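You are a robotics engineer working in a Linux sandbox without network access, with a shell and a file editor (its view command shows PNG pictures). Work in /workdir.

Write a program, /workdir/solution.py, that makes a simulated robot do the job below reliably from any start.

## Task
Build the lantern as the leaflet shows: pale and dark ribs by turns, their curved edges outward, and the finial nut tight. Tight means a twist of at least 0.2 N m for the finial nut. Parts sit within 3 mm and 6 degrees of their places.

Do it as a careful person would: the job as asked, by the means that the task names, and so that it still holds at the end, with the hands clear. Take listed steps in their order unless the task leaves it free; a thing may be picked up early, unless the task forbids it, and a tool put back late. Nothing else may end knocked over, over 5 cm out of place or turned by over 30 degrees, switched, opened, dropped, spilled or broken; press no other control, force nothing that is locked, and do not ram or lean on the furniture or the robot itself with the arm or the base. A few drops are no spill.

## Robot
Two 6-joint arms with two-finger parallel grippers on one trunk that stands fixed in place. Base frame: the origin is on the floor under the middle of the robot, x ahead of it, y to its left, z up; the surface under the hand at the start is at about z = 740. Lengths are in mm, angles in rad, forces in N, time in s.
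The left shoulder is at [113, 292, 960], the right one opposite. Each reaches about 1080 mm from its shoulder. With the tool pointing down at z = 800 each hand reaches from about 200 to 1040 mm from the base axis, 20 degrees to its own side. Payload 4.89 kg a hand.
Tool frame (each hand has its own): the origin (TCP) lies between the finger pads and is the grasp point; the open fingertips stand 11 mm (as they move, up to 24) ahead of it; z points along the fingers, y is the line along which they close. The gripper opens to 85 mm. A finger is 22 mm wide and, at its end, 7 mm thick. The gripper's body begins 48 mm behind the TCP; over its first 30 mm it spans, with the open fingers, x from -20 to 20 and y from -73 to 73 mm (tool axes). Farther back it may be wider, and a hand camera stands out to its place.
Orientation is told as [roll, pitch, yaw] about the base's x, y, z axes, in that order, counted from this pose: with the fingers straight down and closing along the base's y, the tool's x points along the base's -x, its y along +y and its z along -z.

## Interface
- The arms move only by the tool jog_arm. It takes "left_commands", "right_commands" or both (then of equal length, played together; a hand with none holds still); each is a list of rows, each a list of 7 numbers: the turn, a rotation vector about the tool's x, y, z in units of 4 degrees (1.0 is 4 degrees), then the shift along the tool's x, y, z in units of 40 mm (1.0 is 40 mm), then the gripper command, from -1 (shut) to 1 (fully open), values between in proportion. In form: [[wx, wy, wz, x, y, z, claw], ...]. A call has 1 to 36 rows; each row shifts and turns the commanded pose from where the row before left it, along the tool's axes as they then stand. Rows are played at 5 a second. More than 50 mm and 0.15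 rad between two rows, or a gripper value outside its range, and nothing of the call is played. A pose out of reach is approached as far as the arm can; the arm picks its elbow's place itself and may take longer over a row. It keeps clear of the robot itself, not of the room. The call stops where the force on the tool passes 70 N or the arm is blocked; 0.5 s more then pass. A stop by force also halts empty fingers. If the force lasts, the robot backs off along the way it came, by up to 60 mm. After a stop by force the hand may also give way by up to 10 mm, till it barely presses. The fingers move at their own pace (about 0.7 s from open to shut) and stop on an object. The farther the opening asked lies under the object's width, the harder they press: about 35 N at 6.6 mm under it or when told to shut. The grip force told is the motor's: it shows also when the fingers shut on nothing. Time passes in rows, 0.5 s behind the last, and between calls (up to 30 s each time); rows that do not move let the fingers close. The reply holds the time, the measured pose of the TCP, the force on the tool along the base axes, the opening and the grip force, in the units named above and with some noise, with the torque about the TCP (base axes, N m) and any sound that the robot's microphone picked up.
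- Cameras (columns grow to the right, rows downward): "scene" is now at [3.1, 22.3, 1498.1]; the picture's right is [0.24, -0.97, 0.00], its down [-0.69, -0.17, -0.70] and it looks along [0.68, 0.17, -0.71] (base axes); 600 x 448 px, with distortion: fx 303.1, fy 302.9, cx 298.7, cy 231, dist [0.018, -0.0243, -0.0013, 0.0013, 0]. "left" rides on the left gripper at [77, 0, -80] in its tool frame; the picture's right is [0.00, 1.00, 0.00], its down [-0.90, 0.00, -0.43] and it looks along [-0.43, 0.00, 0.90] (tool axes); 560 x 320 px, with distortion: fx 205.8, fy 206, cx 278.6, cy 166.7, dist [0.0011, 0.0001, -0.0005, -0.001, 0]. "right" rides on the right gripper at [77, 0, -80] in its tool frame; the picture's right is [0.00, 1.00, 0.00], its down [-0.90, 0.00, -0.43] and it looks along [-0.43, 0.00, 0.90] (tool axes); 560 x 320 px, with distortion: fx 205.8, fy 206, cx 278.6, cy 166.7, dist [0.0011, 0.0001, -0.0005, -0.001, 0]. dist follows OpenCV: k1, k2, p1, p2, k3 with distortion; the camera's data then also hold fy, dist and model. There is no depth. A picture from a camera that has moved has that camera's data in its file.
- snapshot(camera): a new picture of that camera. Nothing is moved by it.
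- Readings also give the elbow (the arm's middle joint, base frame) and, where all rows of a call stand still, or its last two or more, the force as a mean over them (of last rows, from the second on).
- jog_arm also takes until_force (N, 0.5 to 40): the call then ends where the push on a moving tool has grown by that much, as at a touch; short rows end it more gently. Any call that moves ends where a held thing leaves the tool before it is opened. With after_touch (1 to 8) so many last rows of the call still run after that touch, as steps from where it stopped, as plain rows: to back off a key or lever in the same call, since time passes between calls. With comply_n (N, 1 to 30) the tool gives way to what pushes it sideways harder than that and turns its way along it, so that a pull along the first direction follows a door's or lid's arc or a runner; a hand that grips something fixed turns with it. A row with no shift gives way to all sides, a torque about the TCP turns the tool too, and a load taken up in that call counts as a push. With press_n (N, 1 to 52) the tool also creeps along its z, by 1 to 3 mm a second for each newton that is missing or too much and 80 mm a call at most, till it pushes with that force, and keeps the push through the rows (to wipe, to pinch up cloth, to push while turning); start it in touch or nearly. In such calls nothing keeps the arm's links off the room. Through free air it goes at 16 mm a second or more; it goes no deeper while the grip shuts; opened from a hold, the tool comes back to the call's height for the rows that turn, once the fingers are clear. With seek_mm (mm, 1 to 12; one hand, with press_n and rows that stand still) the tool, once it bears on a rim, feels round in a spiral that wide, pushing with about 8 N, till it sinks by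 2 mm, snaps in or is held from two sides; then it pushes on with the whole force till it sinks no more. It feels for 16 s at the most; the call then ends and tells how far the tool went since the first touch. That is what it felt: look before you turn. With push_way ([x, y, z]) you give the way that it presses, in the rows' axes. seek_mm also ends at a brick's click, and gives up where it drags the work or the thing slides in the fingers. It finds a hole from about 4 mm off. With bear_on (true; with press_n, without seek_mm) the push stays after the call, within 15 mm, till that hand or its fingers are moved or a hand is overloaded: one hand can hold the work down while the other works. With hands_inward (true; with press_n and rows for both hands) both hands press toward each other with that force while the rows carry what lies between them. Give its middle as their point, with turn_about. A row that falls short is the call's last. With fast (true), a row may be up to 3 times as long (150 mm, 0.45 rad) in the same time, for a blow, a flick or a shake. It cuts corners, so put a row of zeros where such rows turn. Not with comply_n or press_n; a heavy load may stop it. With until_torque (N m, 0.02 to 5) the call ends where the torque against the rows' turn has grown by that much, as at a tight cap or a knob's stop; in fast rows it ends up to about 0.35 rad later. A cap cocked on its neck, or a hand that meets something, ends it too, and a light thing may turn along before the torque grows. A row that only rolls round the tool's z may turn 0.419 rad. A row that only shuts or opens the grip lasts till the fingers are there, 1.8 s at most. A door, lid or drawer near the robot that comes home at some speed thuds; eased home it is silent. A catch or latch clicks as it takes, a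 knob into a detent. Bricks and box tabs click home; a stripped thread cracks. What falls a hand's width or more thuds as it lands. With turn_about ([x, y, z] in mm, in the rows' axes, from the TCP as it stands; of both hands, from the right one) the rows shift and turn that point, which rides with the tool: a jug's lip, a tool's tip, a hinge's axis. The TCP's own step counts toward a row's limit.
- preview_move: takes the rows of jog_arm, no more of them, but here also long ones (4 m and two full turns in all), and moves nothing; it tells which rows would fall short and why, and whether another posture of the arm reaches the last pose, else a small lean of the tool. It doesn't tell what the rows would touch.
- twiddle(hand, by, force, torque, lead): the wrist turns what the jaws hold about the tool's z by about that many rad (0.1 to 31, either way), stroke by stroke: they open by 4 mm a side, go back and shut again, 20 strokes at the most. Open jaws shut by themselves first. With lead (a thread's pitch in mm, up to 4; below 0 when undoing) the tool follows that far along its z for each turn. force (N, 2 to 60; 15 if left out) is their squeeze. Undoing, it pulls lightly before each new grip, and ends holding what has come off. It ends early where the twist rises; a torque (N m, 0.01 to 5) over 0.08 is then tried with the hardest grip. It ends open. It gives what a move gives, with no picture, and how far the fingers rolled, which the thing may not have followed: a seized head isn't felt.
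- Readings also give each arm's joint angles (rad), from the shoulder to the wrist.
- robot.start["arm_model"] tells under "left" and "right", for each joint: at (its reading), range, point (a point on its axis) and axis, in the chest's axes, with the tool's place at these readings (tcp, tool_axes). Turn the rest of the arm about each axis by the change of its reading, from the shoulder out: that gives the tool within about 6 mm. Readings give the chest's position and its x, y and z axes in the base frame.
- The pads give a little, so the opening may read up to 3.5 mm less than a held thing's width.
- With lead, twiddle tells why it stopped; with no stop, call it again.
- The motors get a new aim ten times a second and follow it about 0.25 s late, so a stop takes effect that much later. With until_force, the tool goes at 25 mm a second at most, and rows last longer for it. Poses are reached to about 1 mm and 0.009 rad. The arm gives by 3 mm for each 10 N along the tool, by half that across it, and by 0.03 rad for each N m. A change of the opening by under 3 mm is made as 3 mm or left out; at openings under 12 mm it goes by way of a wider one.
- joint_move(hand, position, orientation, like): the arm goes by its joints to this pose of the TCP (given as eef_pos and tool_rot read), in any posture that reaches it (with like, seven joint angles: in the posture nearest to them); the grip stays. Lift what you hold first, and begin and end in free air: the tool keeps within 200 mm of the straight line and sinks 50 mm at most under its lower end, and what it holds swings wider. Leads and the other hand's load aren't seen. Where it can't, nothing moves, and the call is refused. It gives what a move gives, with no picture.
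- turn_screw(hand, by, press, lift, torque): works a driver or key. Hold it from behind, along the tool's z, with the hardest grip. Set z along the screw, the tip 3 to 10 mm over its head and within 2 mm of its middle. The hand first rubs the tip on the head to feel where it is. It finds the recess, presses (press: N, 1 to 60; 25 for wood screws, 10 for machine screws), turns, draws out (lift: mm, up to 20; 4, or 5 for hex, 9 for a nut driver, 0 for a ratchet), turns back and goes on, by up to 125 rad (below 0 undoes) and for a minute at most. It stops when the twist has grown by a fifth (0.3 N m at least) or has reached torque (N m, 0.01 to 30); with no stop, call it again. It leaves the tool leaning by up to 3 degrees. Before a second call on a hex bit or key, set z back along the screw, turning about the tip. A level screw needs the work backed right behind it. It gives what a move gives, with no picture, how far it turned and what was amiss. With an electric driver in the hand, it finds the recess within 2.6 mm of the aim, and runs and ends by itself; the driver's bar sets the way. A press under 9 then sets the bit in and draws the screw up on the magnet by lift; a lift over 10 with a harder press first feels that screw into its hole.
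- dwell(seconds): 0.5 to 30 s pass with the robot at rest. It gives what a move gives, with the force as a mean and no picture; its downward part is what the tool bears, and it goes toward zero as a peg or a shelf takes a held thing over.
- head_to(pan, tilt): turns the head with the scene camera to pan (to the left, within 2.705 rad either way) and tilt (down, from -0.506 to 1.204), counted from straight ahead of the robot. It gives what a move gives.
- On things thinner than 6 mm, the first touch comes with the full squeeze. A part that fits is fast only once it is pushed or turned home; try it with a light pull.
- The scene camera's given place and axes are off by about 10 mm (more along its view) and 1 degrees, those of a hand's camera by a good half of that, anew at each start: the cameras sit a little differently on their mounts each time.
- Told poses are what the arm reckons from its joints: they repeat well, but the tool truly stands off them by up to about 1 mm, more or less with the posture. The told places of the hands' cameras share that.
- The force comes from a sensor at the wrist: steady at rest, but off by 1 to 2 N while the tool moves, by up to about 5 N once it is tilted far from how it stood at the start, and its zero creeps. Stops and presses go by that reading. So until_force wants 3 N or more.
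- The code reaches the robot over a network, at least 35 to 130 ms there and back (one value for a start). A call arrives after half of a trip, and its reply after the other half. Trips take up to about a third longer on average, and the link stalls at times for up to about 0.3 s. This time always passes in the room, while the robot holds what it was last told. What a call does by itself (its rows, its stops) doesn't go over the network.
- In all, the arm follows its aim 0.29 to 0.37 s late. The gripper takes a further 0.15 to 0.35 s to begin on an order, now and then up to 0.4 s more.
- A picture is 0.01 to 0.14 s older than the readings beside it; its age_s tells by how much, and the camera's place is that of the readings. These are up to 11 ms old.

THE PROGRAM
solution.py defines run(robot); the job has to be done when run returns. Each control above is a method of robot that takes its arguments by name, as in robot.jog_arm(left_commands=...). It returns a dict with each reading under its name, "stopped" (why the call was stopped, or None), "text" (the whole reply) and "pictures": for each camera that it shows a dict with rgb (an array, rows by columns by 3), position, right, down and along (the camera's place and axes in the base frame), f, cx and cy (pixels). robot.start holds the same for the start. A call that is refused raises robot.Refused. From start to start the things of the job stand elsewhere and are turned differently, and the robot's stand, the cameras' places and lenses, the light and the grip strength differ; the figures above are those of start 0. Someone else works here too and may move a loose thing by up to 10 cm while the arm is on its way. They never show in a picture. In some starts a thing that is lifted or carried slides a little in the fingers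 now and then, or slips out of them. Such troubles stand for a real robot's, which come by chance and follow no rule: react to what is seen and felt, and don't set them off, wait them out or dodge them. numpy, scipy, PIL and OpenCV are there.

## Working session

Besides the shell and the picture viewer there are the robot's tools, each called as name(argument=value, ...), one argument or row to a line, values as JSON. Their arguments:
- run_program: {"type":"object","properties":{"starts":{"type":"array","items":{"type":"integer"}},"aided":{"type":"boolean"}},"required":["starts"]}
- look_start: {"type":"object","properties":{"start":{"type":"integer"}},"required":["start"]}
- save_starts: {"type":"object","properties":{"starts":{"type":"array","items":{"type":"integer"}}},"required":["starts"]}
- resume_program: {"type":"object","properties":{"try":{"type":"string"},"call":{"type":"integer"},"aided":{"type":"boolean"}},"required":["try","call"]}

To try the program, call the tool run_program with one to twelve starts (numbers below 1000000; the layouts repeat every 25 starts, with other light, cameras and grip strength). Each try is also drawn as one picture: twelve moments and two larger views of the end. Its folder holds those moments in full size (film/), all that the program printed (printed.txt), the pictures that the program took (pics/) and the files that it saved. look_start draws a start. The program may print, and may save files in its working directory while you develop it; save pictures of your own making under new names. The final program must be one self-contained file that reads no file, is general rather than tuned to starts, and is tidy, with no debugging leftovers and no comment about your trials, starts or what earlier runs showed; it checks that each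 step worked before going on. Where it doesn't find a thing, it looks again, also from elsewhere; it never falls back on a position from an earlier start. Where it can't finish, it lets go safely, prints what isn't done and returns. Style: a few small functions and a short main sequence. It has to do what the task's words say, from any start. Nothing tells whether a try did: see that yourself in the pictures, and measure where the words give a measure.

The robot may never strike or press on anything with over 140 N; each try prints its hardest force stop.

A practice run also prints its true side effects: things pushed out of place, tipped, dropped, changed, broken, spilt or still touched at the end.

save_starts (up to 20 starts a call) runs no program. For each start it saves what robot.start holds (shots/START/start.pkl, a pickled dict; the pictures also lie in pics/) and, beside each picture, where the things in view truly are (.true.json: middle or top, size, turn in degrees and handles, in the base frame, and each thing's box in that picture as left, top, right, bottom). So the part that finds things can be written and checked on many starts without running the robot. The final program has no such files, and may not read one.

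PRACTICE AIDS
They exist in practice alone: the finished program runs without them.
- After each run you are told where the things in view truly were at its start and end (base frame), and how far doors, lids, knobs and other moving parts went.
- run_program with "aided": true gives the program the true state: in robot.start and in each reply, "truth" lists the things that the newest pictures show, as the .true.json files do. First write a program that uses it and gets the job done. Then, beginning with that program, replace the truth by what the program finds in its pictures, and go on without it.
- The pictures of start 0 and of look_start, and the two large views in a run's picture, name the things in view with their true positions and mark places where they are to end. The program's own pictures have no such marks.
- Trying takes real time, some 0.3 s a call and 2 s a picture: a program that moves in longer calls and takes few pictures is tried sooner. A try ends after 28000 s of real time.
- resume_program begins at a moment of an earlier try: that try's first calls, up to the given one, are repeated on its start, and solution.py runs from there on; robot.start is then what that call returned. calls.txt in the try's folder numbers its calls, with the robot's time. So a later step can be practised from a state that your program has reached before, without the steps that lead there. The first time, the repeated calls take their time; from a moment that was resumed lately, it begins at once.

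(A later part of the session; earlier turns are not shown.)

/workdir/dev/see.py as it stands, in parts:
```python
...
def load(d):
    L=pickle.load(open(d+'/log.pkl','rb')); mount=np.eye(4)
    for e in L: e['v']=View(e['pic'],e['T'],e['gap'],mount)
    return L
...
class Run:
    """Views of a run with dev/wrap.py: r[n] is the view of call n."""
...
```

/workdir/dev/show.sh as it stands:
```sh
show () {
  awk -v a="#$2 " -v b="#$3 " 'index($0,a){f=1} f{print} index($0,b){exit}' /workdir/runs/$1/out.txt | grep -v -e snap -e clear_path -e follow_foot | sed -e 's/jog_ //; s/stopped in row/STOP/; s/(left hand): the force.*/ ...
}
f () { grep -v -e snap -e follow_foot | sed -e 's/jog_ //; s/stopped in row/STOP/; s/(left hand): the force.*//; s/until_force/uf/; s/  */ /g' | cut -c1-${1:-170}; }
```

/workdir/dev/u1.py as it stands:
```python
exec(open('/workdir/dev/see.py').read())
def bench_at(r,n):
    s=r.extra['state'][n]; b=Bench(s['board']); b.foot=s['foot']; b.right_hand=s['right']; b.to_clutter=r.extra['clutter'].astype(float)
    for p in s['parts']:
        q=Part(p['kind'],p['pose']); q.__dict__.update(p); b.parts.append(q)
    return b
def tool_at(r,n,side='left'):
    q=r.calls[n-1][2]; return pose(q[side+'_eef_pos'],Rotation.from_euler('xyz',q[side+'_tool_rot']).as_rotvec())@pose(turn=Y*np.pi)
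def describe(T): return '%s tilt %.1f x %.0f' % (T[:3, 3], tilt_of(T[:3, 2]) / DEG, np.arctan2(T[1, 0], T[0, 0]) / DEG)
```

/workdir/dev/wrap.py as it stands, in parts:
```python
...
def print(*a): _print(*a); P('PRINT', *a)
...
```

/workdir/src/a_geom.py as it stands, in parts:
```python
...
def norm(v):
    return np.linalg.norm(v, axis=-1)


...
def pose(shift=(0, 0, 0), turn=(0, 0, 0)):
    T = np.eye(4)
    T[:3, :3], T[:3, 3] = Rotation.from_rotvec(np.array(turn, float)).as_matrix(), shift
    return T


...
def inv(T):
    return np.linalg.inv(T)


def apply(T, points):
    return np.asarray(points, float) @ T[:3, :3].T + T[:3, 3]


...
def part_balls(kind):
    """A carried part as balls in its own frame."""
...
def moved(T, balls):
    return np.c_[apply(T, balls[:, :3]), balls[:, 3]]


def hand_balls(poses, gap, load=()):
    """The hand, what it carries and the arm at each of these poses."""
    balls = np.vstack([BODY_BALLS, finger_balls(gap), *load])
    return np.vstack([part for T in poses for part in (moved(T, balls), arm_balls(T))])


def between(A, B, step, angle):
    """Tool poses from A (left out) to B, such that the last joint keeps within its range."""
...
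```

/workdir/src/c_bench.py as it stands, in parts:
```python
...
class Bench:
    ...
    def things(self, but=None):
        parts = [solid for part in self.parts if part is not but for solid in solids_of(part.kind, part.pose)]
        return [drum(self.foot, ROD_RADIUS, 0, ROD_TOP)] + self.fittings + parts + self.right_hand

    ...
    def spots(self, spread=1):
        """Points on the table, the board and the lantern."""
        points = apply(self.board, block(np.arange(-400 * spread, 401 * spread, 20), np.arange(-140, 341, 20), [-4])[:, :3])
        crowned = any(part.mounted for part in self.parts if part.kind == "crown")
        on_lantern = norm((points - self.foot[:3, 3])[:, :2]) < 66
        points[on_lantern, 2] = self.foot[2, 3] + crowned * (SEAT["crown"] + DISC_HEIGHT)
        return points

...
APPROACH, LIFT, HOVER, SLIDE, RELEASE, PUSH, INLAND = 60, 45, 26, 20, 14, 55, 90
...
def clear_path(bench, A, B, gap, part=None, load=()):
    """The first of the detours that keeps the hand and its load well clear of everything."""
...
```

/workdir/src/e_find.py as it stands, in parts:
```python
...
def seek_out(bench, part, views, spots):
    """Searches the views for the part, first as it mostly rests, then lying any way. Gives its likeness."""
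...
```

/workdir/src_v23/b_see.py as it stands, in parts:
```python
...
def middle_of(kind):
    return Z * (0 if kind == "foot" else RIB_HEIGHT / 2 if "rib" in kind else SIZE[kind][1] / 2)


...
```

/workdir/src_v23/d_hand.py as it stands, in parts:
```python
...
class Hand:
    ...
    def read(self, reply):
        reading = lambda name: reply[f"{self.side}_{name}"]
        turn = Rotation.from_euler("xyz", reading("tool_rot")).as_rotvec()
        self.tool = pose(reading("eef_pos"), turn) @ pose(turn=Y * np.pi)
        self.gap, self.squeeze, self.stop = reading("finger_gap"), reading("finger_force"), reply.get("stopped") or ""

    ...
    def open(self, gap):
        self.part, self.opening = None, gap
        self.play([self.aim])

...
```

run_program(
  starts=[398,377,405,406,407,408,409,410,411,412,413,414],
  aided=true,
)

```text
start 398: the program ran to its end; ended at 677 s after 283 calls; force stops 0; side effects: none; picture: runs/031_start398/film.png
truly, at the start (base frame, mm): battery puck middle [827.0, 436.0, 758.0], turned -64.0 degrees; lamp ring middle [487.0, 252.0, 756.0], turned 56.0 degrees; tube shade middle [880.0, 293.0, 799.0], turned -12.0 degrees; pale rib middle [879.0, 575.0, 813.0], turned 45.0 degrees; dark rib middle [549.0, 174.0, 813.0], turned -135.0 degrees; pale rib middle [584.0, 139.0, 813.0], turned -135.0 degrees; dark rib middle [915.0, 540.0, 813.0], turned 45.0 degrees; pale rib middle [985.0, 469.0, 813.0], turned 45.0 degrees; dark rib middle [514.0, 210.0, 813.0], turned -135.0 degrees; pale rib middle [620.0, 104.0, 813.0], turned -135.0 degrees; dark rib middle [950.0, 505.0, 813.0], turned 45.0 degrees; slotted crown middle [783.0, 150.0, 758.0], turned 174.0 degrees; lantern roof middle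 [1034.0, 423.0, 761.0], turned -54.0 degrees; finial nut middle [614.0, 284.0, 762.0], turned -75.0 degrees; address label middle [525.0, -37.0, 815.0], turned -135.0 degrees; label feeder middle [559.0, -71.0, 777.0], turned -135.0 degrees
truly, at the end (base frame, mm): tube shade middle [728.0, 360.0, 825.0], turned -13.0 degrees; pale rib middle [879.0, 575.0, 813.0], turned 45.0 degrees; dark rib middle [549.0, 174.0, 813.0], turned -135.0 degrees; pale rib middle [584.0, 139.0, 813.0], turned -135.0 degrees; dark rib middle [915.0, 540.0, 813.0], turned 45.0 degrees; pale rib middle [1059.0, 496.0, 761.0], turned 132.0 degrees; dark rib middle [514.0, 210.0, 813.0], turned -135.0 degrees; pale rib middle [620.0, 104.0, 813.0], turned -135.0 degrees; dark rib middle [950.0, 504.0, 813.0], turned 45.0 degrees; slotted crown middle [783.0, 150.0, 758.0], turned 174.0 degrees; lantern roof middle [1034.0, 422.0, 761.0], turned -54.0 degrees; finial nut middle [615.0, 283.0, 762.0], turned -75.0 degrees; dice pack middle [1111.0, 545.0, 749.0], turned -124.0 degrees; badge tin middle [1160.0, 495.0, 748.0], turned -145.0 degrees; lantern foot middle [729.0, 360.0, 840.0], turned -135.0 degrees; lantern kit board middle [753.0, 336.0, 753.0], turned -135.0 degrees
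The ring: the fingers didn't shut on it.
The pale rib: it slipped out of the fingers.
The pale rib: there is no way to grip it.
The pale rib: there is no way to grip it.
The pale rib: there is no way to grip it.
The pale rib: there is no way to grip it.
The pale rib: there is no way to grip it.
The pale rib: there is no way to grip it.
The pale rib: there is no way to grip it.
The pale rib: there is no way to grip it.
The pale rib: there is no way to grip it.
The pale rib: there is no way to grip it.
The pale rib: there is no way to grip it.
The pale rib: there is no way to grip it.
The pale rib: there is no way to grip it.
The pale rib: there is no way to grip it.
Stopped: the pale rib doesn't get to its place. Not mounted: pale rib, pale rib, pale rib, pale rib, dark rib, dark rib, dark rib, dark rib, crown, roof, nut.
t 676.6 calls 282

start 377: the program ran to its end; ended at 1118 s after 414 calls; force stops 0; side effects: none; picture: runs/031_start377/film.png
truly, at the start (base frame, mm): battery puck middle [826.0, 383.0, 758.0], turned 94.0 degrees; lamp ring middle [438.0, 103.0, 756.0], turned -138.0 degrees; tube shade middle [1050.0, 264.0, 769.0], turned 47.0 degrees; pale rib middle [879.0, 505.0, 813.0], turned 45.0 degrees; dark rib middle [549.0, 104.0, 813.0], turned -135.0 degrees; pale rib middle [584.0, 68.0, 813.0], turned -135.0 degrees; dark rib middle [915.0, 469.0, 813.0], turned 45.0 degrees; pale rib middle [985.0, 398.0, 813.0], turned 45.0 degrees; dark rib middle [514.0, 139.0, 813.0], turned -135.0 degrees; pale rib middle [620.0, 33.0, 813.0], turned -135.0 degrees; dark rib middle [950.0, 434.0, 813.0], turned 45.0 degrees; slotted crown middle [823.0, 133.0, 760.0], turned -144.0 degrees; lantern roof middle [917.0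, 221.0, 759.0], turned -59.0 degrees; finial nut middle [592.0, 288.0, 762.0], turned 39.0 degrees; address label middle [525.0, -108.0, 815.0], turned -135.0 degrees; label feeder middle [559.0, -142.0, 777.0], turned -135.0 degrees
truly, at the end (base frame, mm): tube shade middle [730.0, 291.0, 825.0], turned 165.0 degrees; pale rib middle [728.0, 236.0, 823.0], turned -91.0 degrees; dark rib middle [691.0, 252.0, 823.0], turned -136.0 degrees; pale rib middle [730.0, 343.0, 823.0], turned 89.0 degrees; dark rib middle [766.0, 251.0, 823.0], turned -46.0 degrees; pale rib middle [783.0, 289.0, 823.0], turned -1.0 degrees; dark rib middle [692.0, 328.0, 823.0], turned 134.0 degrees; pale rib middle [675.0, 290.0, 823.0], turned 179.0 degrees; slotted crown middle [729.0, 290.0, 886.0], turned -136.0 degrees; lantern roof middle [729.0, 290.0, 907.0], turned -26.0 degrees; finial nut middle [729.0, 289.0, 930.0], turned 31.0 degrees; lantern foot middle [729.0, 289.0, 840.0], turned -136.0 degrees; lantern kit board middle [753.0, 265.0, 753.0], turned -135.0 degrees; address label middle [525.0, -108.0, 815.0], turned -135.0 degrees; label feeder middle [559.0, -142.0, 777.0], turned -135.0 degrees
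The puck: it slipped out of the fingers.
The pale rib: it slipped out of the fingers.
The crown: it slipped out of the fingers.
The nut: it slipped out of the fingers.
The lantern is built and its nut is tight.
t 1118.0 calls 412

start 405: the program ran to its end; ended at 1048 s after 411 calls; force stops 0; side effects: none; picture: runs/031_start405/film.png
truly, at the start (base frame, mm): battery puck middle [851.0, 414.0, 758.0], turned -25.0 degrees; lamp ring middle [576.0, 309.0, 752.0], turned 19.0 degrees; tube shade middle [853.0, 247.0, 799.0], turned -159.0 degrees; pale rib middle [915.0, 540.0, 813.0], turned 45.0 degrees; dark rib middle [584.0, 139.0, 813.0], turned -135.0 degrees; pale rib middle [620.0, 104.0, 813.0], turned -135.0 degrees; dark rib middle [950.0, 505.0, 813.0], turned 45.0 degrees; pale rib middle [1021.0, 434.0, 813.0], turned 45.0 degrees; dark rib middle [549.0, 174.0, 813.0], turned -135.0 degrees; pale rib middle [655.0, 68.0, 813.0], turned -135.0 degrees; dark rib middle [985.0, 469.0, 813.0], turned 45.0 degrees; slotted crown middle [744.0, 168.0, 760.0], turned -135.0 degrees; lantern roof middle [1068.0, 366.0, 758.0], turned -34.0 degrees; finial nut middle [651.0, 250.0, 762.0], turned 35.0 degrees; address label middle [561.0, -73.0, 815.0], turned -135.0 degrees; label feeder middle [595.0, -107.0, 777.0], turned -135.0 degrees
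truly, at the end (base frame, mm): tube shade middle [763.0, 325.0, 825.0], turned -139.0 degrees; pale rib middle [817.0, 327.0, 823.0], turned 1.0 degrees; dark rib middle [725.0, 364.0, 823.0], turned 136.0 degrees; pale rib middle [763.0, 379.0, 823.0], turned 91.0 degrees; dark rib middle [801.0, 289.0, 823.0], turned -44.0 degrees; pale rib middle [710.0, 325.0, 823.0], turned -179.0 degrees; dark rib middle [726.0, 288.0, 823.0], turned -135.0 degrees; pale rib middle [764.0, 272.0, 823.0], turned -89.0 degrees; dark rib middle [801.0, 364.0, 823.0], turned 45.0 degrees; slotted crown middle [763.0, 326.0, 886.0], turned -135.0 degrees; lantern roof middle [763.0, 326.0, 907.0], turned 14.0 degrees; finial nut middle [763.0, 326.0, 930.0], turned 24.0 degrees; lantern foot middle [763.0, 326.0, 840.0], turned -134.0 degrees; lantern kit board middle [788.0, 301.0, 753.0], turned -135.0 degrees
The puck: it slipped out of the fingers.
The shade: it slipped out of the fingers.
The pale rib: it slipped out of the fingers.
The dark rib: it slipped out of the fingers.
The lantern is built and its nut is tight.
t 1047.9 calls 409

start 406: the program ran to its end; ended at 1280 s after 524 calls; force stops 0; side effects: none; picture: runs/031_start406/film.png
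truly, at the start (base frame, mm): battery puck middle [743.0, 476.0, 755.0], turned 113.0 degrees; lamp ring middle [491.0, 24.0, 752.0], turned -144.0 degrees; tube shade middle [1055.0, 269.0, 769.0], turned -134.0 degrees; pale rib middle [879.0, 505.0, 813.0], turned 45.0 degrees; dark rib middle [549.0, 104.0, 813.0], turned -135.0 degrees; pale rib middle [584.0, 68.0, 813.0], turned -135.0 degrees; dark rib middle [915.0, 469.0, 813.0], turned 45.0 degrees; pale rib middle [985.0, 398.0, 813.0], turned 45.0 degrees; dark rib middle [514.0, 139.0, 813.0], turned -135.0 degrees; pale rib middle [620.0, 33.0, 813.0], turned -135.0 degrees; dark rib middle [950.0, 434.0, 813.0], turned 45.0 degrees; slotted crown middle [738.0, 74.0, 760.0], turned 126.0 degrees; lantern roof middle [919.0, 351.0, 761.0], turned -120.0 degrees; finial nut middle [502.0, 206.0, 762.0], turned -90.0 degrees; address label middle [525.0, -108.0, 815.0], turned -135.0 degrees; label feeder middle [559.0, -142.0, 777.0], turned -135.0 degrees
truly, at the end (base frame, mm): tube shade middle [728.0, 291.0, 825.0], turned -166.0 degrees; pale rib middle [728.0, 343.0, 823.0], turned 90.0 degrees; dark rib middle [690.0, 252.0, 823.0], turned -135.0 degrees; pale rib middle [675.0, 290.0, 823.0], turned -180.0 degrees; dark rib middle [690.0, 328.0, 823.0], turned 135.0 degrees; pale rib middle [782.0, 290.0, 823.0], turned 0.0 degrees; dark rib middle [766.0, 252.0, 823.0], turned -46.0 degrees; pale rib middle [728.0, 237.0, 823.0], turned -90.0 degrees; dark rib middle [766.0, 328.0, 823.0], turned 45.0 degrees; slotted crown middle [728.0, 290.0, 886.0], turned 135.0 degrees; lantern roof middle [728.0, 290.0, 907.0], turned -110.0 degrees; finial nut middle [728.0, 290.0, 930.0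], turned -79.0 degrees; lantern foot middle [728.0, 290.0, 840.0], turned -135.0 degrees; lantern kit board middle [753.0, 265.0, 753.0], turned -135.0 degrees; address label middle [525.0, -108.0, 815.0], turned -135.0 degrees; label feeder middle [559.0, -142.0, 777.0], turned -135.0 degrees
The puck: it slipped out of the fingers.
The pale rib: it slipped out of the fingers.
The dark rib: it slipped out of the fingers.
The dark rib: it slipped out of the fingers.
The lantern is built and its nut is tight.
t 1279.5 calls 522

start 407: the program ran to its end; ended at 2607 s after 981 calls; force stops 0; side effects: lan rib5 on the floor; picture: runs/031_start407/film.png
truly, at the start (base frame, mm): battery puck middle [869.0, 333.0, 758.0], turned -17.0 degrees; lamp ring middle [536.0, 188.0, 753.0], turned -173.0 degrees; tube shade middle [930.0, 265.0, 799.0], turned -135.0 degrees; pale rib middle [915.0, 469.0, 813.0], turned 45.0 degrees; dark rib middle [584.0, 68.0, 813.0], turned -135.0 degrees; pale rib middle [620.0, 33.0, 813.0], turned -135.0 degrees; dark rib middle [950.0, 434.0, 813.0], turned 45.0 degrees; pale rib middle [1021.0, 363.0, 813.0], turned 45.0 degrees; dark rib middle [549.0, 104.0, 813.0], turned -135.0 degrees; pale rib middle [655.0, -2.0, 813.0], turned -135.0 degrees; dark rib middle [985.0, 398.0, 813.0], turned 45.0 degrees; slotted crown middle [884.0, 109.0, 758.0], turned 31.0 degrees; lantern roof middle [1055.0, 274.0, 757.0], turned -103.0 degrees; finial nut middle [657.0, 165.0, 762.0], turned 105.0 degrees; address label middle [561.0, -144.0, 815.0], turned -135.0 degrees; label feeder middle [595.0, -177.0, 777.0], turned -135.0 degrees
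truly, at the end (base frame, mm): tube shade middle [763.0, 256.0, 825.0], turned 50.0 degrees; pale rib middle [763.0, 308.0, 823.0], turned 90.0 degrees; dark rib middle [725.0, 217.0, 823.0], turned -135.0 degrees; pale rib middle [763.0, 202.0, 823.0], turned -91.0 degrees; dark rib middle [801.0, 217.0, 823.0], turned -45.0 degrees; pale rib middle [817.0, 255.0, 823.0], turned 0.0 degrees; dark rib middle [693.0, 143.0, 3.0], turned -10.0 degrees; pale rib middle [710.0, 255.0, 823.0], turned 180.0 degrees; dark rib middle [801.0, 293.0, 823.0], turned 45.0 degrees; slotted crown middle [884.0, 109.0, 758.0], turned 31.0 degrees; finial nut middle [657.0, 165.0, 762.0], turned 105.0 degrees; address label middle [561.0, -144.0, 815.0], turned -135.0 degrees; label feeder middle [595.0, -177.0, 777.0], turned -135.0 degrees; lantern foot middle [763.0, 255.0, 840.0], turned -135.0 degrees; lantern kit board middle [789.0, 230.0, 753.0], turned -135.0 degrees
The shade: it slipped out of the fingers.
The dark rib: it slipped out of the fingers.
The dark rib: it is not to be seen.
The dark rib: it is not to be seen.
The dark rib: it is not to be seen.
The dark rib: it is not to be seen.
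The dark rib: it is not to be seen.
The dark rib: it is not to be seen.
The dark rib: it is not to be seen.
The dark rib: it is not to be seen.
.gap, hand.part, load))
    ~~~~~~~^^^^^^^^^^^^^^^^^^^^^^^^^^^^^^^^^^^^^^^^^^^^^^^^^^^^^^^^^^^^
  File "solution.py", line 1190, in go
    free = self.play([T for A, B in zip((self.aim,) + path, path) for T in self.line(A, B, step) + [B]])
  File "solution.py", line 1173, in play
    self.call("jog_arm", **{f"{self.side}_commands": rows}, **options)
    ~~~~~~~~~^^^^^^^^^^^^^^^^^^^^^^^^^^^^^^^^^^^^^^^^^^^^^^^^^^^^^^^^^
  File "solution.py", line 1150, in call
    reply = getattr(self.robot, control)(**arguments)
  File "solution.py", line 1708, in call
    if r['t'] > 2600: raise RuntimeError('dev time cap')
                      ^^^^^^^^^^^^^^^^^^^^^^^^^^^^^^^^^^
RuntimeError: dev time cap

t 2607.1 calls 979

start 408: the program ran to its end; ended at 951 s after 382 calls; force stops 0; side effects: none; picture: runs/031_start408/film.png
truly, at the start (base frame, mm): battery puck middle [883.0, 432.0, 758.0], turned 130.0 degrees; lamp ring middle [723.0, 517.0, 753.0], turned 134.0 degrees; tube shade middle [1093.0, 415.0, 789.0], turned -167.0 degrees; pale rib middle [879.0, 575.0, 813.0], turned 45.0 degrees; dark rib middle [549.0, 174.0, 813.0], turned -135.0 degrees; pale rib middle [584.0, 139.0, 813.0], turned -135.0 degrees; dark rib middle [915.0, 540.0, 813.0], turned 45.0 degrees; pale rib middle [985.0, 469.0, 813.0], turned 45.0 degrees; dark rib middle [514.0, 210.0, 813.0], turned -135.0 degrees; pale rib middle [620.0, 104.0, 813.0], turned -135.0 degrees; dark rib middle [950.0, 505.0, 813.0], turned 45.0 degrees; slotted crown middle [784.0, 163.0, 759.0], turned -47.0 degrees; lantern roof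 middle [921.0, 329.0, 761.0], turned 91.0 degrees; finial nut middle [606.0, 293.0, 762.0], turned -101.0 degrees; address label middle [525.0, -37.0, 815.0], turned -135.0 degrees; label feeder middle [559.0, -71.0, 777.0], turned -135.0 degrees
truly, at the end (base frame, mm): tube shade middle [728.0, 360.0, 825.0], turned 178.0 degrees; pale rib middle [727.0, 307.0, 823.0], turned -90.0 degrees; dark rib middle [690.0, 323.0, 823.0], turned -135.0 degrees; pale rib middle [728.0, 414.0, 823.0], turned 90.0 degrees; dark rib middle [765.0, 322.0, 823.0], turned -45.0 degrees; dark rib middle [690.0, 398.0, 823.0], turned 135.0 degrees; pale rib middle [674.0, 361.0, 823.0], turned 180.0 degrees; dark rib middle [766.0, 398.0, 823.0], turned 45.0 degrees; slotted crown middle [728.0, 360.0, 886.0], turned 0.0 degrees; lantern roof middle [728.0, 360.0, 907.0], turned 83.0 degrees; finial nut middle [728.0, 360.0, 930.0], turned -126.0 degrees; lantern foot middle [728.0, 360.0, 840.0], turned -135.0 degrees; lantern kit board middle [753.0, 336.0, 753.0], turned -135.0 degrees
The puck: it slipped out of the fingers.
The pale rib: it slipped out of the fingers.
The lantern is built and its nut is tight.
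t 950.7 calls 380

start 409: the program did not end by itself; ended at 685 s after 302 calls; force stops 0; side effects: lan rib5 on the floor; picture: runs/031_start409/film.png
truly, at the start (base frame, mm): battery puck middle [881.0, 407.0, 758.0], turned -27.0 degrees; lamp ring middle [660.0, 164.0, 756.0], turned 102.0 degrees; tube shade middle [1045.0, 366.0, 799.0], turned 50.0 degrees; pale rib middle [879.0, 505.0, 813.0], turned 45.0 degrees; dark rib middle [549.0, 104.0, 813.0], turned -135.0 degrees; pale rib middle [584.0, 68.0, 813.0], turned -135.0 degrees; dark rib middle [915.0, 469.0, 813.0], turned 45.0 degrees; pale rib middle [985.0, 398.0, 813.0], turned 45.0 degrees; dark rib middle [514.0, 139.0, 813.0], turned -135.0 degrees; pale rib middle [620.0, 33.0, 813.0], turned -135.0 degrees; dark rib middle [950.0, 434.0, 813.0], turned 45.0 degrees; slotted crown middle [779.0, 88.0, 760.0], turned -41.0 degrees; lantern roof middle [851.0, 247.0, 761.0], turned 113.0 degrees; finial nut middle [511.0, 216.0, 762.0], turned -99.0 degrees; address label middle [525.0, -108.0, 815.0], turned -135.0 degrees; label feeder middle [559.0, -142.0, 777.0], turned -135.0 degrees
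truly, at the end (base frame, mm): battery puck middle [727.0, 289.0, 784.0], turned -19.0 degrees; lamp ring middle [727.0, 290.0, 799.0], turned 124.0 degrees; tube shade middle [726.0, 288.0, 825.0], turned 67.0 degrees; pale rib middle [728.0, 343.0, 823.0], turned 89.0 degrees; dark rib middle [689.0, 252.0, 823.0], turned -136.0 degrees; pale rib middle [674.0, 290.0, 823.0], turned 179.0 degrees; dark rib middle [765.0, 251.0, 823.0], turned -46.0 degrees; pale rib middle [781.0, 288.0, 823.0], turned -1.0 degrees; dark rib middle [246.0, 795.0, 19.0], turned -45.0 degrees; pale rib middle [726.0, 236.0, 823.0], turned -91.0 degrees; dark rib middle [766.0, 326.0, 823.0], turned 43.0 degrees; slotted crown middle [779.0, 88.0, 760.0], turned -41.0 degrees; lantern roof middle [851.0, 247.0, 761.0], turned 113.0 degrees; finial nut middle [510.0, 216.0, 762.0], turned -99.0 degrees; lantern foot middle [727.0, 289.0, 840.0], turned -136.0 degrees; lantern kit board middle [753.0, 265.0, 753.0], turned -135.0 degrees
The pale rib: it slipped out of the fingers.
The dark rib: it slipped out of the fingers.

start 410: the program ran to its end; ended at 1169 s after 521 calls; force stops 0; side effects: none; picture: runs/031_start410/film.png
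truly, at the start (base frame, mm): battery puck middle [715.0, 449.0, 754.0], turned 168.0 degrees; lamp ring middle [639.0, 185.0, 756.0], turned 145.0 degrees; tube shade middle [884.0, 320.0, 799.0], turned 90.0 degrees; pale rib middle [879.0, 505.0, 813.0], turned 45.0 degrees; dark rib middle [549.0, 104.0, 813.0], turned -135.0 degrees; pale rib middle [584.0, 68.0, 813.0], turned -135.0 degrees; dark rib middle [915.0, 469.0, 813.0], turned 45.0 degrees; pale rib middle [985.0, 398.0, 813.0], turned 45.0 degrees; dark rib middle [514.0, 139.0, 813.0], turned -135.0 degrees; pale rib middle [620.0, 33.0, 813.0], turned -135.0 degrees; dark rib middle [950.0, 434.0, 813.0], turned 45.0 degrees; slotted crown middle [767.0, 89.0, 760.0], turned -157.0 degrees; lantern roof middle [1019.0, 274.0, 751.0], turned -37.0 degrees; finial nut middle [555.0, 262.0, 762.0], turned -81.0 degrees; address label middle [525.0, -108.0, 815.0], turned -135.0 degrees; label feeder middle [559.0, -142.0, 777.0], turned -135.0 degrees
truly, at the end (base frame, mm): tube shade middle [728.0, 289.0, 825.0], turned 114.0 degrees; dark rib middle [691.0, 251.0, 823.0], turned -135.0 degrees; pale rib middle [729.0, 236.0, 823.0], turned -90.0 degrees; dark rib middle [766.0, 252.0, 823.0], turned -45.0 degrees; dark rib middle [691.0, 327.0, 823.0], turned 135.0 degrees; pale rib middle [675.0, 289.0, 823.0], turned -180.0 degrees; slotted crown middle [729.0, 289.0, 886.0], turned -135.0 degrees; lantern roof middle [728.0, 289.0, 907.0], turned -34.0 degrees; finial nut middle [542.0, 270.0, 752.0], turned 146.0 degrees; lantern foot middle [729.0, 289.0, 840.0], turned -135.0 degrees; lantern kit board middle [754.0, 265.0, 753.0], turned -135.0 degrees; address label middle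 [525.0, -108.0, 815.0], turned -135.0 degrees; label feeder middle [559.0, -142.0, 777.0], turned -135.0 degrees
The pale rib: it slipped out of the fingers.
The nut: it slipped out of the fingers.
Stopped: the nut doesn't get to its place. Not mounted: nut.
t 1168.8 calls 519

start 411: the program ran to its end; ended at 1612 s after 643 calls; force stops 0; side effects: none; picture: runs/031_start411/film.png
truly, at the start (base frame, mm): battery puck middle [806.0, 529.0, 758.0], turned -115.0 degrees; lamp ring middle [486.0, 130.0, 756.0], turned 85.0 degrees; tube shade middle [919.0, 337.0, 799.0], turned -43.0 degrees; pale rib middle [879.0, 575.0, 813.0], turned 45.0 degrees; dark rib middle [549.0, 174.0, 813.0], turned -135.0 degrees; pale rib middle [584.0, 139.0, 813.0], turned -135.0 degrees; dark rib middle [915.0, 540.0, 813.0], turned 45.0 degrees; pale rib middle [985.0, 469.0, 813.0], turned 45.0 degrees; dark rib middle [514.0, 210.0, 813.0], turned -135.0 degrees; pale rib middle [620.0, 104.0, 813.0], turned -135.0 degrees; dark rib middle [950.0, 505.0, 813.0], turned 45.0 degrees; slotted crown middle [709.0, 204.0, 760.0], turned -135.0 degrees; lantern roof middle [876.0, 186.0, 751.0], turned -80.0 degrees; finial nut middle [479.0, 279.0, 754.0], turned 72.0 degrees; address label middle [525.0, -37.0, 815.0], turned -135.0 degrees; label feeder middle [559.0, -71.0, 777.0], turned -135.0 degrees
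truly, at the end (base frame, mm): tube shade middle [728.0, 361.0, 825.0], turned -45.0 degrees; pale rib middle [731.0, 413.0, 823.0], turned 89.0 degrees; dark rib middle [690.0, 323.0, 823.0], turned -136.0 degrees; pale rib middle [728.0, 306.0, 823.0], turned -91.0 degrees; dark rib middle [766.0, 321.0, 823.0], turned -47.0 degrees; dark rib middle [692.0, 399.0, 823.0], turned 133.0 degrees; pale rib middle [676.0, 361.0, 823.0], turned 178.0 degrees; slotted crown middle [729.0, 360.0, 886.0], turned -137.0 degrees; lantern roof middle [729.0, 360.0, 907.0], turned -38.0 degrees; finial nut middle [729.0, 360.0, 930.0], turned -38.0 degrees; lantern foot middle [729.0, 360.0, 840.0], turned -137.0 degrees; lantern kit board middle [753.0, 336.0, 753.0], turned -135.0 degrees
The dark rib: it slipped out of the fingers.
The dark rib: it slipped out of the fingers.
The dark rib: it slipped out of the fingers.
The dark rib: the fingers didn't shut on it.
The nut: it is caught.
The nut: it slipped out of the fingers.
The lantern is built and its nut is tight.
t 1611.5 calls 641

start 412: the program ran to its end; ended at 1010 s after 389 calls; force stops 0; side effects: none; picture: runs/031_start412/film.png
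truly, at the start (base frame, mm): battery puck middle [986.0, 494.0, 758.0], turned 92.0 degrees; lamp ring middle [835.0, 343.0, 756.0], turned -43.0 degrees; tube shade middle [797.0, 47.0, 789.0], turned -140.0 degrees; pale rib middle [879.0, 505.0, 813.0], turned 45.0 degrees; dark rib middle [549.0, 104.0, 813.0], turned -135.0 degrees; pale rib middle [584.0, 68.0, 813.0], turned -135.0 degrees; dark rib middle [915.0, 469.0, 813.0], turned 45.0 degrees; pale rib middle [985.0, 398.0, 813.0], turned 45.0 degrees; dark rib middle [514.0, 139.0, 813.0], turned -135.0 degrees; pale rib middle [620.0, 33.0, 813.0], turned -135.0 degrees; dark rib middle [950.0, 434.0, 813.0], turned 45.0 degrees; slotted crown middle [709.0, 133.0, 760.0], turned -135.0 degrees; lantern roof middle [926.0, 310.0, 761.0], turned 28.0 degrees; finial nut middle [598.0, 239.0, 762.0], turned -17.0 degrees; address label middle [525.0, -108.0, 815.0], turned -135.0 degrees; label feeder middle [559.0, -142.0, 777.0], turned -135.0 degrees
truly, at the end (base frame, mm): tube shade middle [727.0, 291.0, 825.0], turned -133.0 degrees; pale rib middle [728.0, 344.0, 823.0], turned 90.0 degrees; dark rib middle [690.0, 253.0, 823.0], turned -135.0 degrees; pale rib middle [728.0, 237.0, 823.0], turned -90.0 degrees; dark rib middle [766.0, 252.0, 823.0], turned -45.0 degrees; pale rib middle [782.0, 290.0, 823.0], turned 0.0 degrees; dark rib middle [690.0, 328.0, 823.0], turned 135.0 degrees; pale rib middle [675.0, 290.0, 823.0], turned -180.0 degrees; dark rib middle [766.0, 328.0, 823.0], turned 45.0 degrees; slotted crown middle [728.0, 290.0, 886.0], turned -135.0 degrees; lantern roof middle [728.0, 290.0, 907.0], turned 108.0 degrees; finial nut middle [728.0, 290.0, 930.0], turned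 -48.0 degrees; lantern foot middle [728.0, 290.0, 840.0], turned -135.0 degrees; lantern kit board middle [753.0, 265.0, 753.0], turned -135.0 degrees; address label middle [525.0, -108.0, 815.0], turned -135.0 degrees; label feeder middle [559.0, -142.0, 777.0], turned -135.0 degrees
The dark rib: it slipped out of the fingers.
The dark rib: it slipped out of the fingers.
The roof: it isn't where it was seen.
The lantern is built and its nut is tight.
t 1010.4 calls 387

start 413: the program ran to its end; ended at 969 s after 381 calls; force stops 0; side effects: none; picture: runs/031_start413/film.png
truly, at the start (base frame, mm): battery puck middle [663.0, 395.0, 755.0], turned -180.0 degrees; lamp ring middle [468.0, 124.0, 752.0], turned -22.0 degrees; tube shade middle [1041.0, 373.0, 799.0], turned 145.0 degrees; pale rib middle [915.0, 540.0, 813.0], turned 45.0 degrees; dark rib middle [584.0, 139.0, 813.0], turned -135.0 degrees; pale rib middle [620.0, 104.0, 813.0], turned -135.0 degrees; dark rib middle [950.0, 505.0, 813.0], turned 45.0 degrees; pale rib middle [1021.0, 434.0, 813.0], turned 45.0 degrees; dark rib middle [549.0, 174.0, 813.0], turned -135.0 degrees; pale rib middle [655.0, 68.0, 813.0], turned -135.0 degrees; dark rib middle [985.0, 469.0, 813.0], turned 45.0 degrees; slotted crown middle [713.0, -12.0, 757.0], turned 52.0 degrees; lantern roof middle [948.0, 217.0, 751.0], turned 24.0 degrees; finial nut middle [588.0, 292.0, 762.0], turned 48.0 degrees; address label middle [561.0, -73.0, 815.0], turned -135.0 degrees; label feeder middle [595.0, -107.0, 777.0], turned -135.0 degrees
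truly, at the end (base frame, mm): tube shade middle [765.0, 327.0, 825.0], turned 115.0 degrees; pale rib middle [764.0, 379.0, 823.0], turned 90.0 degrees; dark rib middle [726.0, 288.0, 823.0], turned -135.0 degrees; pale rib middle [764.0, 272.0, 823.0], turned -90.0 degrees; dark rib middle [802.0, 288.0, 823.0], turned -45.0 degrees; pale rib middle [817.0, 325.0, 823.0], turned 0.0 degrees; dark rib middle [726.0, 363.0, 823.0], turned 135.0 degrees; pale rib middle [710.0, 325.0, 823.0], turned 180.0 degrees; slotted crown middle [764.0, 326.0, 886.0], turned 135.0 degrees; lantern roof middle [764.0, 325.0, 907.0], turned 25.0 degrees; finial nut middle [764.0, 325.0, 930.0], turned -9.0 degrees; lantern foot middle [764.0, 325.0, 840.0], turned -135.0 degrees; lantern kit board middle [789.0, 301.0, 753.0], turned -135.0 degrees
The dark rib: it slipped out of the fingers.
The crown: it slipped out of the fingers.
The lantern is built and its nut is tight.
t 968.6 calls 379

start 414: the program ran to its end; ended at 2602 s after 986 calls; force stops 0; side effects: lan rib5 on the floor; picture: runs/031_start414/film.png
truly, at the start (base frame, mm): battery puck middle [758.0, 619.0, 757.0], turned 61.0 degrees; lamp ring middle [815.0, 471.0, 756.0], turned -153.0 degrees; tube shade middle [927.0, 348.0, 795.0], turned 167.0 degrees; pale rib middle [844.0, 611.0, 813.0], turned 45.0 degrees; dark rib middle [514.0, 210.0, 813.0], turned -135.0 degrees; pale rib middle [549.0, 174.0, 813.0], turned -135.0 degrees; dark rib middle [879.0, 575.0, 813.0], turned 45.0 degrees; pale rib middle [950.0, 505.0, 813.0], turned 45.0 degrees; dark rib middle [478.0, 245.0, 813.0], turned -135.0 degrees; pale rib middle [584.0, 139.0, 813.0], turned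 -135.0 degrees; dark rib middle [915.0, 540.0, 813.0], turned 45.0 degrees; slotted crown middle [673.0, 239.0, 760.0], turned -135.0 degrees; lantern roof middle [855.0, 255.0, 751.0], turned -165.0 degrees; finial nut middle [556.0, 320.0, 762.0], turned 105.0 degrees; address label middle [490.0, -2.0, 815.0], turned -135.0 degrees; label feeder middle [524.0, -36.0, 777.0], turned -135.0 degrees
truly, at the end (base frame, mm): tube shade middle [692.0, 396.0, 825.0], turned -131.0 degrees; pale rib middle [693.0, 450.0, 823.0], turned 90.0 degrees; dark rib middle [655.0, 358.0, 823.0], turned -135.0 degrees; pale rib middle [693.0, 343.0, 823.0], turned -90.0 degrees; dark rib middle [731.0, 358.0, 823.0], turned -45.0 degrees; pale rib middle [746.0, 396.0, 823.0], turned 0.0 degrees; dark rib middle [312.0, 591.0, 3.0], turned -170.0 degrees; pale rib middle [640.0, 396.0, 823.0], turned 180.0 degrees; slotted crown middle [673.0, 239.0, 760.0], turned -135.0 degrees; lantern roof middle [855.0, 255.0, 751.0], turned -165.0 degrees; address label middle [490.0, -2.0, 815.0], turned -135.0 degrees; label feeder middle [524.0, -36.0, 777.0], turned -135.0 degrees
The ring: the fingers didn't shut on it.
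The dark rib: it slipped out of the fingers.
The dark rib: it slipped out of the fingers.
The dark rib: it is not to be seen.
The dark rib: it is not to be seen.
The dark rib: there is no way to grip it.
The dark rib: it is not to be seen.
The dark rib: it is not to be seen.
The dark rib: there is no way to grip it.
The dark rib: it is not to be seen.
The dark rib: it is not to be seen.
.gap, hand.part, load))
    ~~~~~~~^^^^^^^^^^^^^^^^^^^^^^^^^^^^^^^^^^^^^^^^^^^^^^^^^^^^^^^^^^^^
  File "solution.py", line 1190, in go
    free = self.play([T for A, B in zip((self.aim,) + path, path) for T in self.line(A, B, step) + [B]])
  File "solution.py", line 1173, in play
    self.call("jog_arm", **{f"{self.side}_commands": rows}, **options)
    ~~~~~~~~~^^^^^^^^^^^^^^^^^^^^^^^^^^^^^^^^^^^^^^^^^^^^^^^^^^^^^^^^^
  File "solution.py", line 1150, in call
    reply = getattr(self.robot, control)(**arguments)
  File "solution.py", line 1708, in call
    if r['t'] > 2600: raise RuntimeError('dev time cap')
                      ^^^^^^^^^^^^^^^^^^^^^^^^^^^^^^^^^^
RuntimeError: dev time cap

t 2601.7 calls 985
```

```bash
cd /workdir; . dev/show.sh; ls runs/031_start409; tail -4 runs/031_start409/calls.txt; for s in 407 414; do echo == $s; grep -n -e INJECT -e "slipped" runs/031_start$s/out.txt | cut -c1-80; n=$(grep -n "slipped" runs/031_start$s/out.txt | tail -1 | cut -d: -f1); sed -n "$((n-12)),$((n))p" runs/031_start$s/out.txt | f 170; done
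```

```text
calls.txt
film
film.png
pics
printed.txt
solution.py
299 680.9 s jog_arm
300 681.0 s snapshot
301 684.9 s jog_arm
302 685.0 s snapshot
== 407
166:  INJECT drop at row 4 of 14
168:PRINT The shade: it slipped out of the fingers.
475:  INJECT drop at row 12 of 23
477:PRINT The dark rib: it slipped out of the fingers.
 #251 t=566 l 17 [550.6 107.2 931.3] F [-0.1 0.9 -0.1] gap 20.0 
 #252 t=568 l 1 [550.6 107.2 931.3] F [-0.3 0.9 -0.3] gap 26.0 
 shift_of (0.0s) dark rib 0.8 edges 0.57 ERR [-0.9 0.1 -1.5] true tilt 0 yaw -135.0
 #254 t=571 l 8 {'uf': 8} [550.7 107.4 871. ] F [ 0.4 0.3 -0.2] gap 26.0 
 #255 t=572 l 1 [550.8 107.3 871. ] F [0.4 0.2 0.3] gap 5.9 
 #256 t=575 l 4 {'uf': 20} [550.4 107. 916.1] F [-0.5 0.6 -0.7] gap 5.9 
put
gauge
 clear_path (1.2s) [551. 107. 922.] [593. 255. 922.] [724. 286. 922.] [724. 286. 922.]
 INJECT drop at row 12 of 23
 #257 t=582 l 1 [630.2 263.9 921.7] F [-0.6 0.3 0.1] gap 0.0 
PRINT The dark rib: it slipped out of the fingers.
== 414
452:PRINT The dark rib: it slipped out of the fingers.
486:  INJECT drop at row 9 of 23
488:PRINT The dark rib: it slipped out of the fingers.
 #254 t=533 l 12 [474.6 241.2 933. ] F [0.4 0.3 0. ] gap 13.9 
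 #255 t=534 l 1 [474.5 241.2 932.9] F [ 0.1 0. -0.2] gap 25.9 
 shift_of (0.0s) dark rib 0.3 edges 0.76 ERR [-0. -0.4 -1.2] true tilt 0 yaw -135.0
 #257 t=537 l 8 {'uf': 8} [474.5 240.7 871.3] F [0.1 0. 0.7] gap 25.9 
 #258 t=539 l 1 [474.6 240.7 871.3] F [0.1 0.3 0.2] gap 6.0 
 #259 t=542 l 4 {'uf': 20} [474.1 240.8 916.4] F [ 0.3 0.3 -0.7] gap 6.0 
put
gauge
 clear_path (1.3s) [474. 241. 922.] [522. 396. 922.] [647. 433. 922.] [647. 433. 922.]
 INJECT drop at row 9 of 23
 #260 t=548 l 1 [522.8 396. 922.6] F [0.3 0. 0. ] gap 0.0 
PRINT The dark rib: it slipped out of the fingers.
```

```bash
cd /workdir && free -m; cat /sys/fs/cgroup/memory.max /sys/fs/cgroup/memory.events /sys/fs/cgroup/memory.peak 2>/dev/null; (dmesg 2>/dev/null | grep -i -e oom -e killed | tail -3); cat runs/031_start409/printed.txt; ls runs/031_start409/pics | tail -8; sed -n 270,302p runs/031_start409/calls.txt | tr '\n' ';'; ls -la --time-style=full-iso runs/031_start409 runs/031_start407 runs/031_start414 | grep -e calls -e log | cut -c25-
```

```text
               total        used        free      shared  buff/cache   available
Mem:            3984         294        3758          13         110        3690
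Swap:              0           0           0
The pale rib: it slipped out of the fingers.
The dark rib: it slipped out of the fingers.
339_left.json
339_left.png
341_left.json
341_left.png
343_left.json
343_left.png
345_left.json
345_left.png
270 614.0 s jog_arm;271 618.1 s jog_arm;272 618.1 s snapshot;273 620.8 s jog_arm;274 620.8 s snapshot;275 625.5 s jog_arm;276 626.7 s jog_arm;277 626.8 s snapshot;278 629.9 s jog_arm;279 631.3 s jog_arm;280 633.8 s jog_arm;281 640.6 s jog_arm;282 641.9 s jog_arm;283 643.1 s jog_arm;284 646.2 s jog_arm;285 650.0 s jog_arm;286 650.1 s snapshot;287 656.8 s jog_arm;288 656.9 s snapshot;289 661.8 s jog_arm;290 661.9 s snapshot;291 669.0 s jog_arm;292 669.0 s snapshot;293 672.5 s jog_arm;294 672.6 s snapshot;295 676.3 s jog_arm;296 676.5 s snapshot;297 678.6 s jog_arm;298 678.6 s snapshot;299 680.9 s jog_arm;300 681.0 s snapshot;301 684.9 s jog_arm;302 685.0 s snapshot;nt     20431 1970-01-01 00:00:00.000000000 +0000 calls.txt
nt 121198137 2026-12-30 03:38:59.552203228 +0000 log.pkl
nt    5964 1970-01-01 00:00:00.000000000 +0000 calls.txt
nt     20532 1970-01-01 00:00:00.000000000 +0000 calls.txt
nt 128875912 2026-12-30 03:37:16.160198285 +0000 log.pkl
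```

```bash
cd /workdir && cat > dev/z9.py <<'E'
exec(open('/workdir/dev/u1.py').read())
import resource
r=Run('031_start407')
ks=[k for k in sorted(r.extra['state']) if k>257][:9]
b=bench_at(r,ks[-1]); p=[q for q in b.parts if q.kind=='dark rib' and not q.mounted][0]
V=[r[k] for k in ks]
print('MB',resource.getrusage(0).ru_maxrss/1e3); t0=time.time()
print(seek_out(b,p,V,b.spots(1.5)),time.time()-t0)
print('MB',resource.getrusage(0).ru_maxrss/1e3)
E
python3 dev/z9.py
```

```text
MB 271.116
0.2566117489454573 17.756428480148315
MB 1043.216
```

```bash
cd /workdir && cat > dev/z10.py <<'E'
exec(open('/workdir/dev/u1.py').read())
import re
# replans the carries of a plain run; prints the part's path in board coordinates
def carries(name):
    r=Run(name); L=open('/workdir/runs/%s/out.txt'%name).read().split('\n'); out=[]
    for i,l in enumerate(L):
        if l=='put':
            m=[int(x) for x in re.findall(r'#(\d+) t=',' '.join(L[i-2:i]))][-1]
            k=max(k for k in r.extra['state'] if k<m); b=bench_at(r,k); A=tool_at(r,m)
            B=tool_at(r,m+1); p=min((q for q in b.parts if not q.mounted),key=lambda q:norm((q.middle-A[:3,3])[:2]))
            G=inv(p.pose)@tool_at(r,m-1); p.pose=A@inv(G)
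            out.append((b,p,A,B,G,r.calls[m-1][2]['left_finger_gap']))
    return out
if __name__=='__main__':
  for name in sys.argv[1:]:
    for b,p,A,B,G,gap in carries(name):
        balls=moved(inv(G),part_balls(p.kind)); load=[balls,moved(pose(-SLIDE*B[2,:3]),balls)]
        t0=time.time(); path=clear_path(b,A,B,gap,p,load)
        pts=[apply(inv(b.board)@T@inv(G),middle_of(p.kind))-middle_of(p.kind) for T in [A]+path]
        room=min(b.room(hand_balls([T],gap,load[:1]),b.things(p)) for e in zip([A]+path,path) for T in between(*e,8,.06))
        print('%-8s'%p.kind,'%.1fs room %2.0f'%(time.time()-t0,room),' '.join('(%d,%d,%d)'%tuple(x) for i,x in enumerate(pts) if i==0 or norm(x-pts[i-1])>3))
E
python3 dev/z10.py 027_start396 027_start397
```

```text
puck     0.3s room 15 (-330,-98,45) (-390,20,185) (-390,20,229) (0,0,229) (0,0,204)
ring     0.3s room 15 (296,-108,43) (356,20,183) (356,20,230) (0,0,229) (0,0,204)
shade    0.5s room 32 (-174,234,34) (-174,234,230) (0,0,230) (0,0,205)
pale rib 0.3s room  9 (-254,105,46) (-251,101,77) (-40,31,77) (-40,31,52)
pale rib 0.9s room  8 (-254,-44,46) (-30,-39,53)
pale rib 0.9s room  5 (255,104,45) (255,104,51) (39,-30,52)
pale rib 0.8s room  6 (255,54,46) (255,54,52) (31,39,51)
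dark rib 0.2s room  8 (-255,55,45) (-251,51,76) (-49,-5,76) (-49,-5,51)
dark rib 0.3s room  7 (-255,5,46) (-255,5,76) (-119,120,76) (-5,49,76) (-5,49,51)
dark rib 0.1s room  4 (255,5,45) (49,5,52)
dark rib 1.3s room  6 (254,-45,46) (254,-45,52) (120,-119,52) (6,-49,52)
crown    0.3s room 22 (125,96,45) (125,96,229) (0,-1,229) (0,-1,204)
roof     0.4s room 17 (-15,111,46) (-57,154,46) (-37,120,290) (0,1,290) (0,1,205)
nut      0.2s room  6 (97,-63,43) (157,19,183) (157,20,230) (0,0,230) (0,0,205)
puck     0.3s room 31 (-158,66,44) (-158,66,230) (0,0,229) (0,0,204)
ring     0.1s room 24 (111,-21,44) (111,19,54) (111,19,229) (0,0,229) (0,0,204)
shade    0.3s room 33 (-9,156,45) (-9,156,231) (0,1,231) (0,1,206)
pale rib 0.3s room  9 (-254,104,45) (-251,101,76) (-39,31,76) (-39,31,51)
pale rib 0.3s room  7 (-254,-45,46) (-254,-45,76) (-31,-40,76) (-31,-40,51)
pale rib 1.7s room  5 (255,104,45) (39,-31,51)
pale rib 0.2s room  7 (254,54,45) (254,54,76) (32,39,76) (32,39,51)
dark rib 0.2s room  9 (-255,55,45) (-247,48,76) (-51,-6,76) (-51,-6,51)
dark rib 0.3s room  8 (-255,5,46) (-255,5,77) (-32,121,76) (-5,49,76) (-5,49,51)
dark rib 0.1s room  6 (255,4,45) (255,4,51) (50,4,51)
dark rib 1.4s room  6 (255,-45,45) (255,-45,76) (119,-119,76) (5,-50,76) (5,-50,51)
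crown    0.3s room 36 (153,100,45) (153,100,231) (0,0,231) (0,0,206)
roof     0.4s room 33 (-246,193,41) (-215,160,230) (-1,0,230) (-1,0,205)
nut      0.2s room 26 (206,-41,43) (206,19,53) (206,19,230) (0,0,230) (0,0,205)
```

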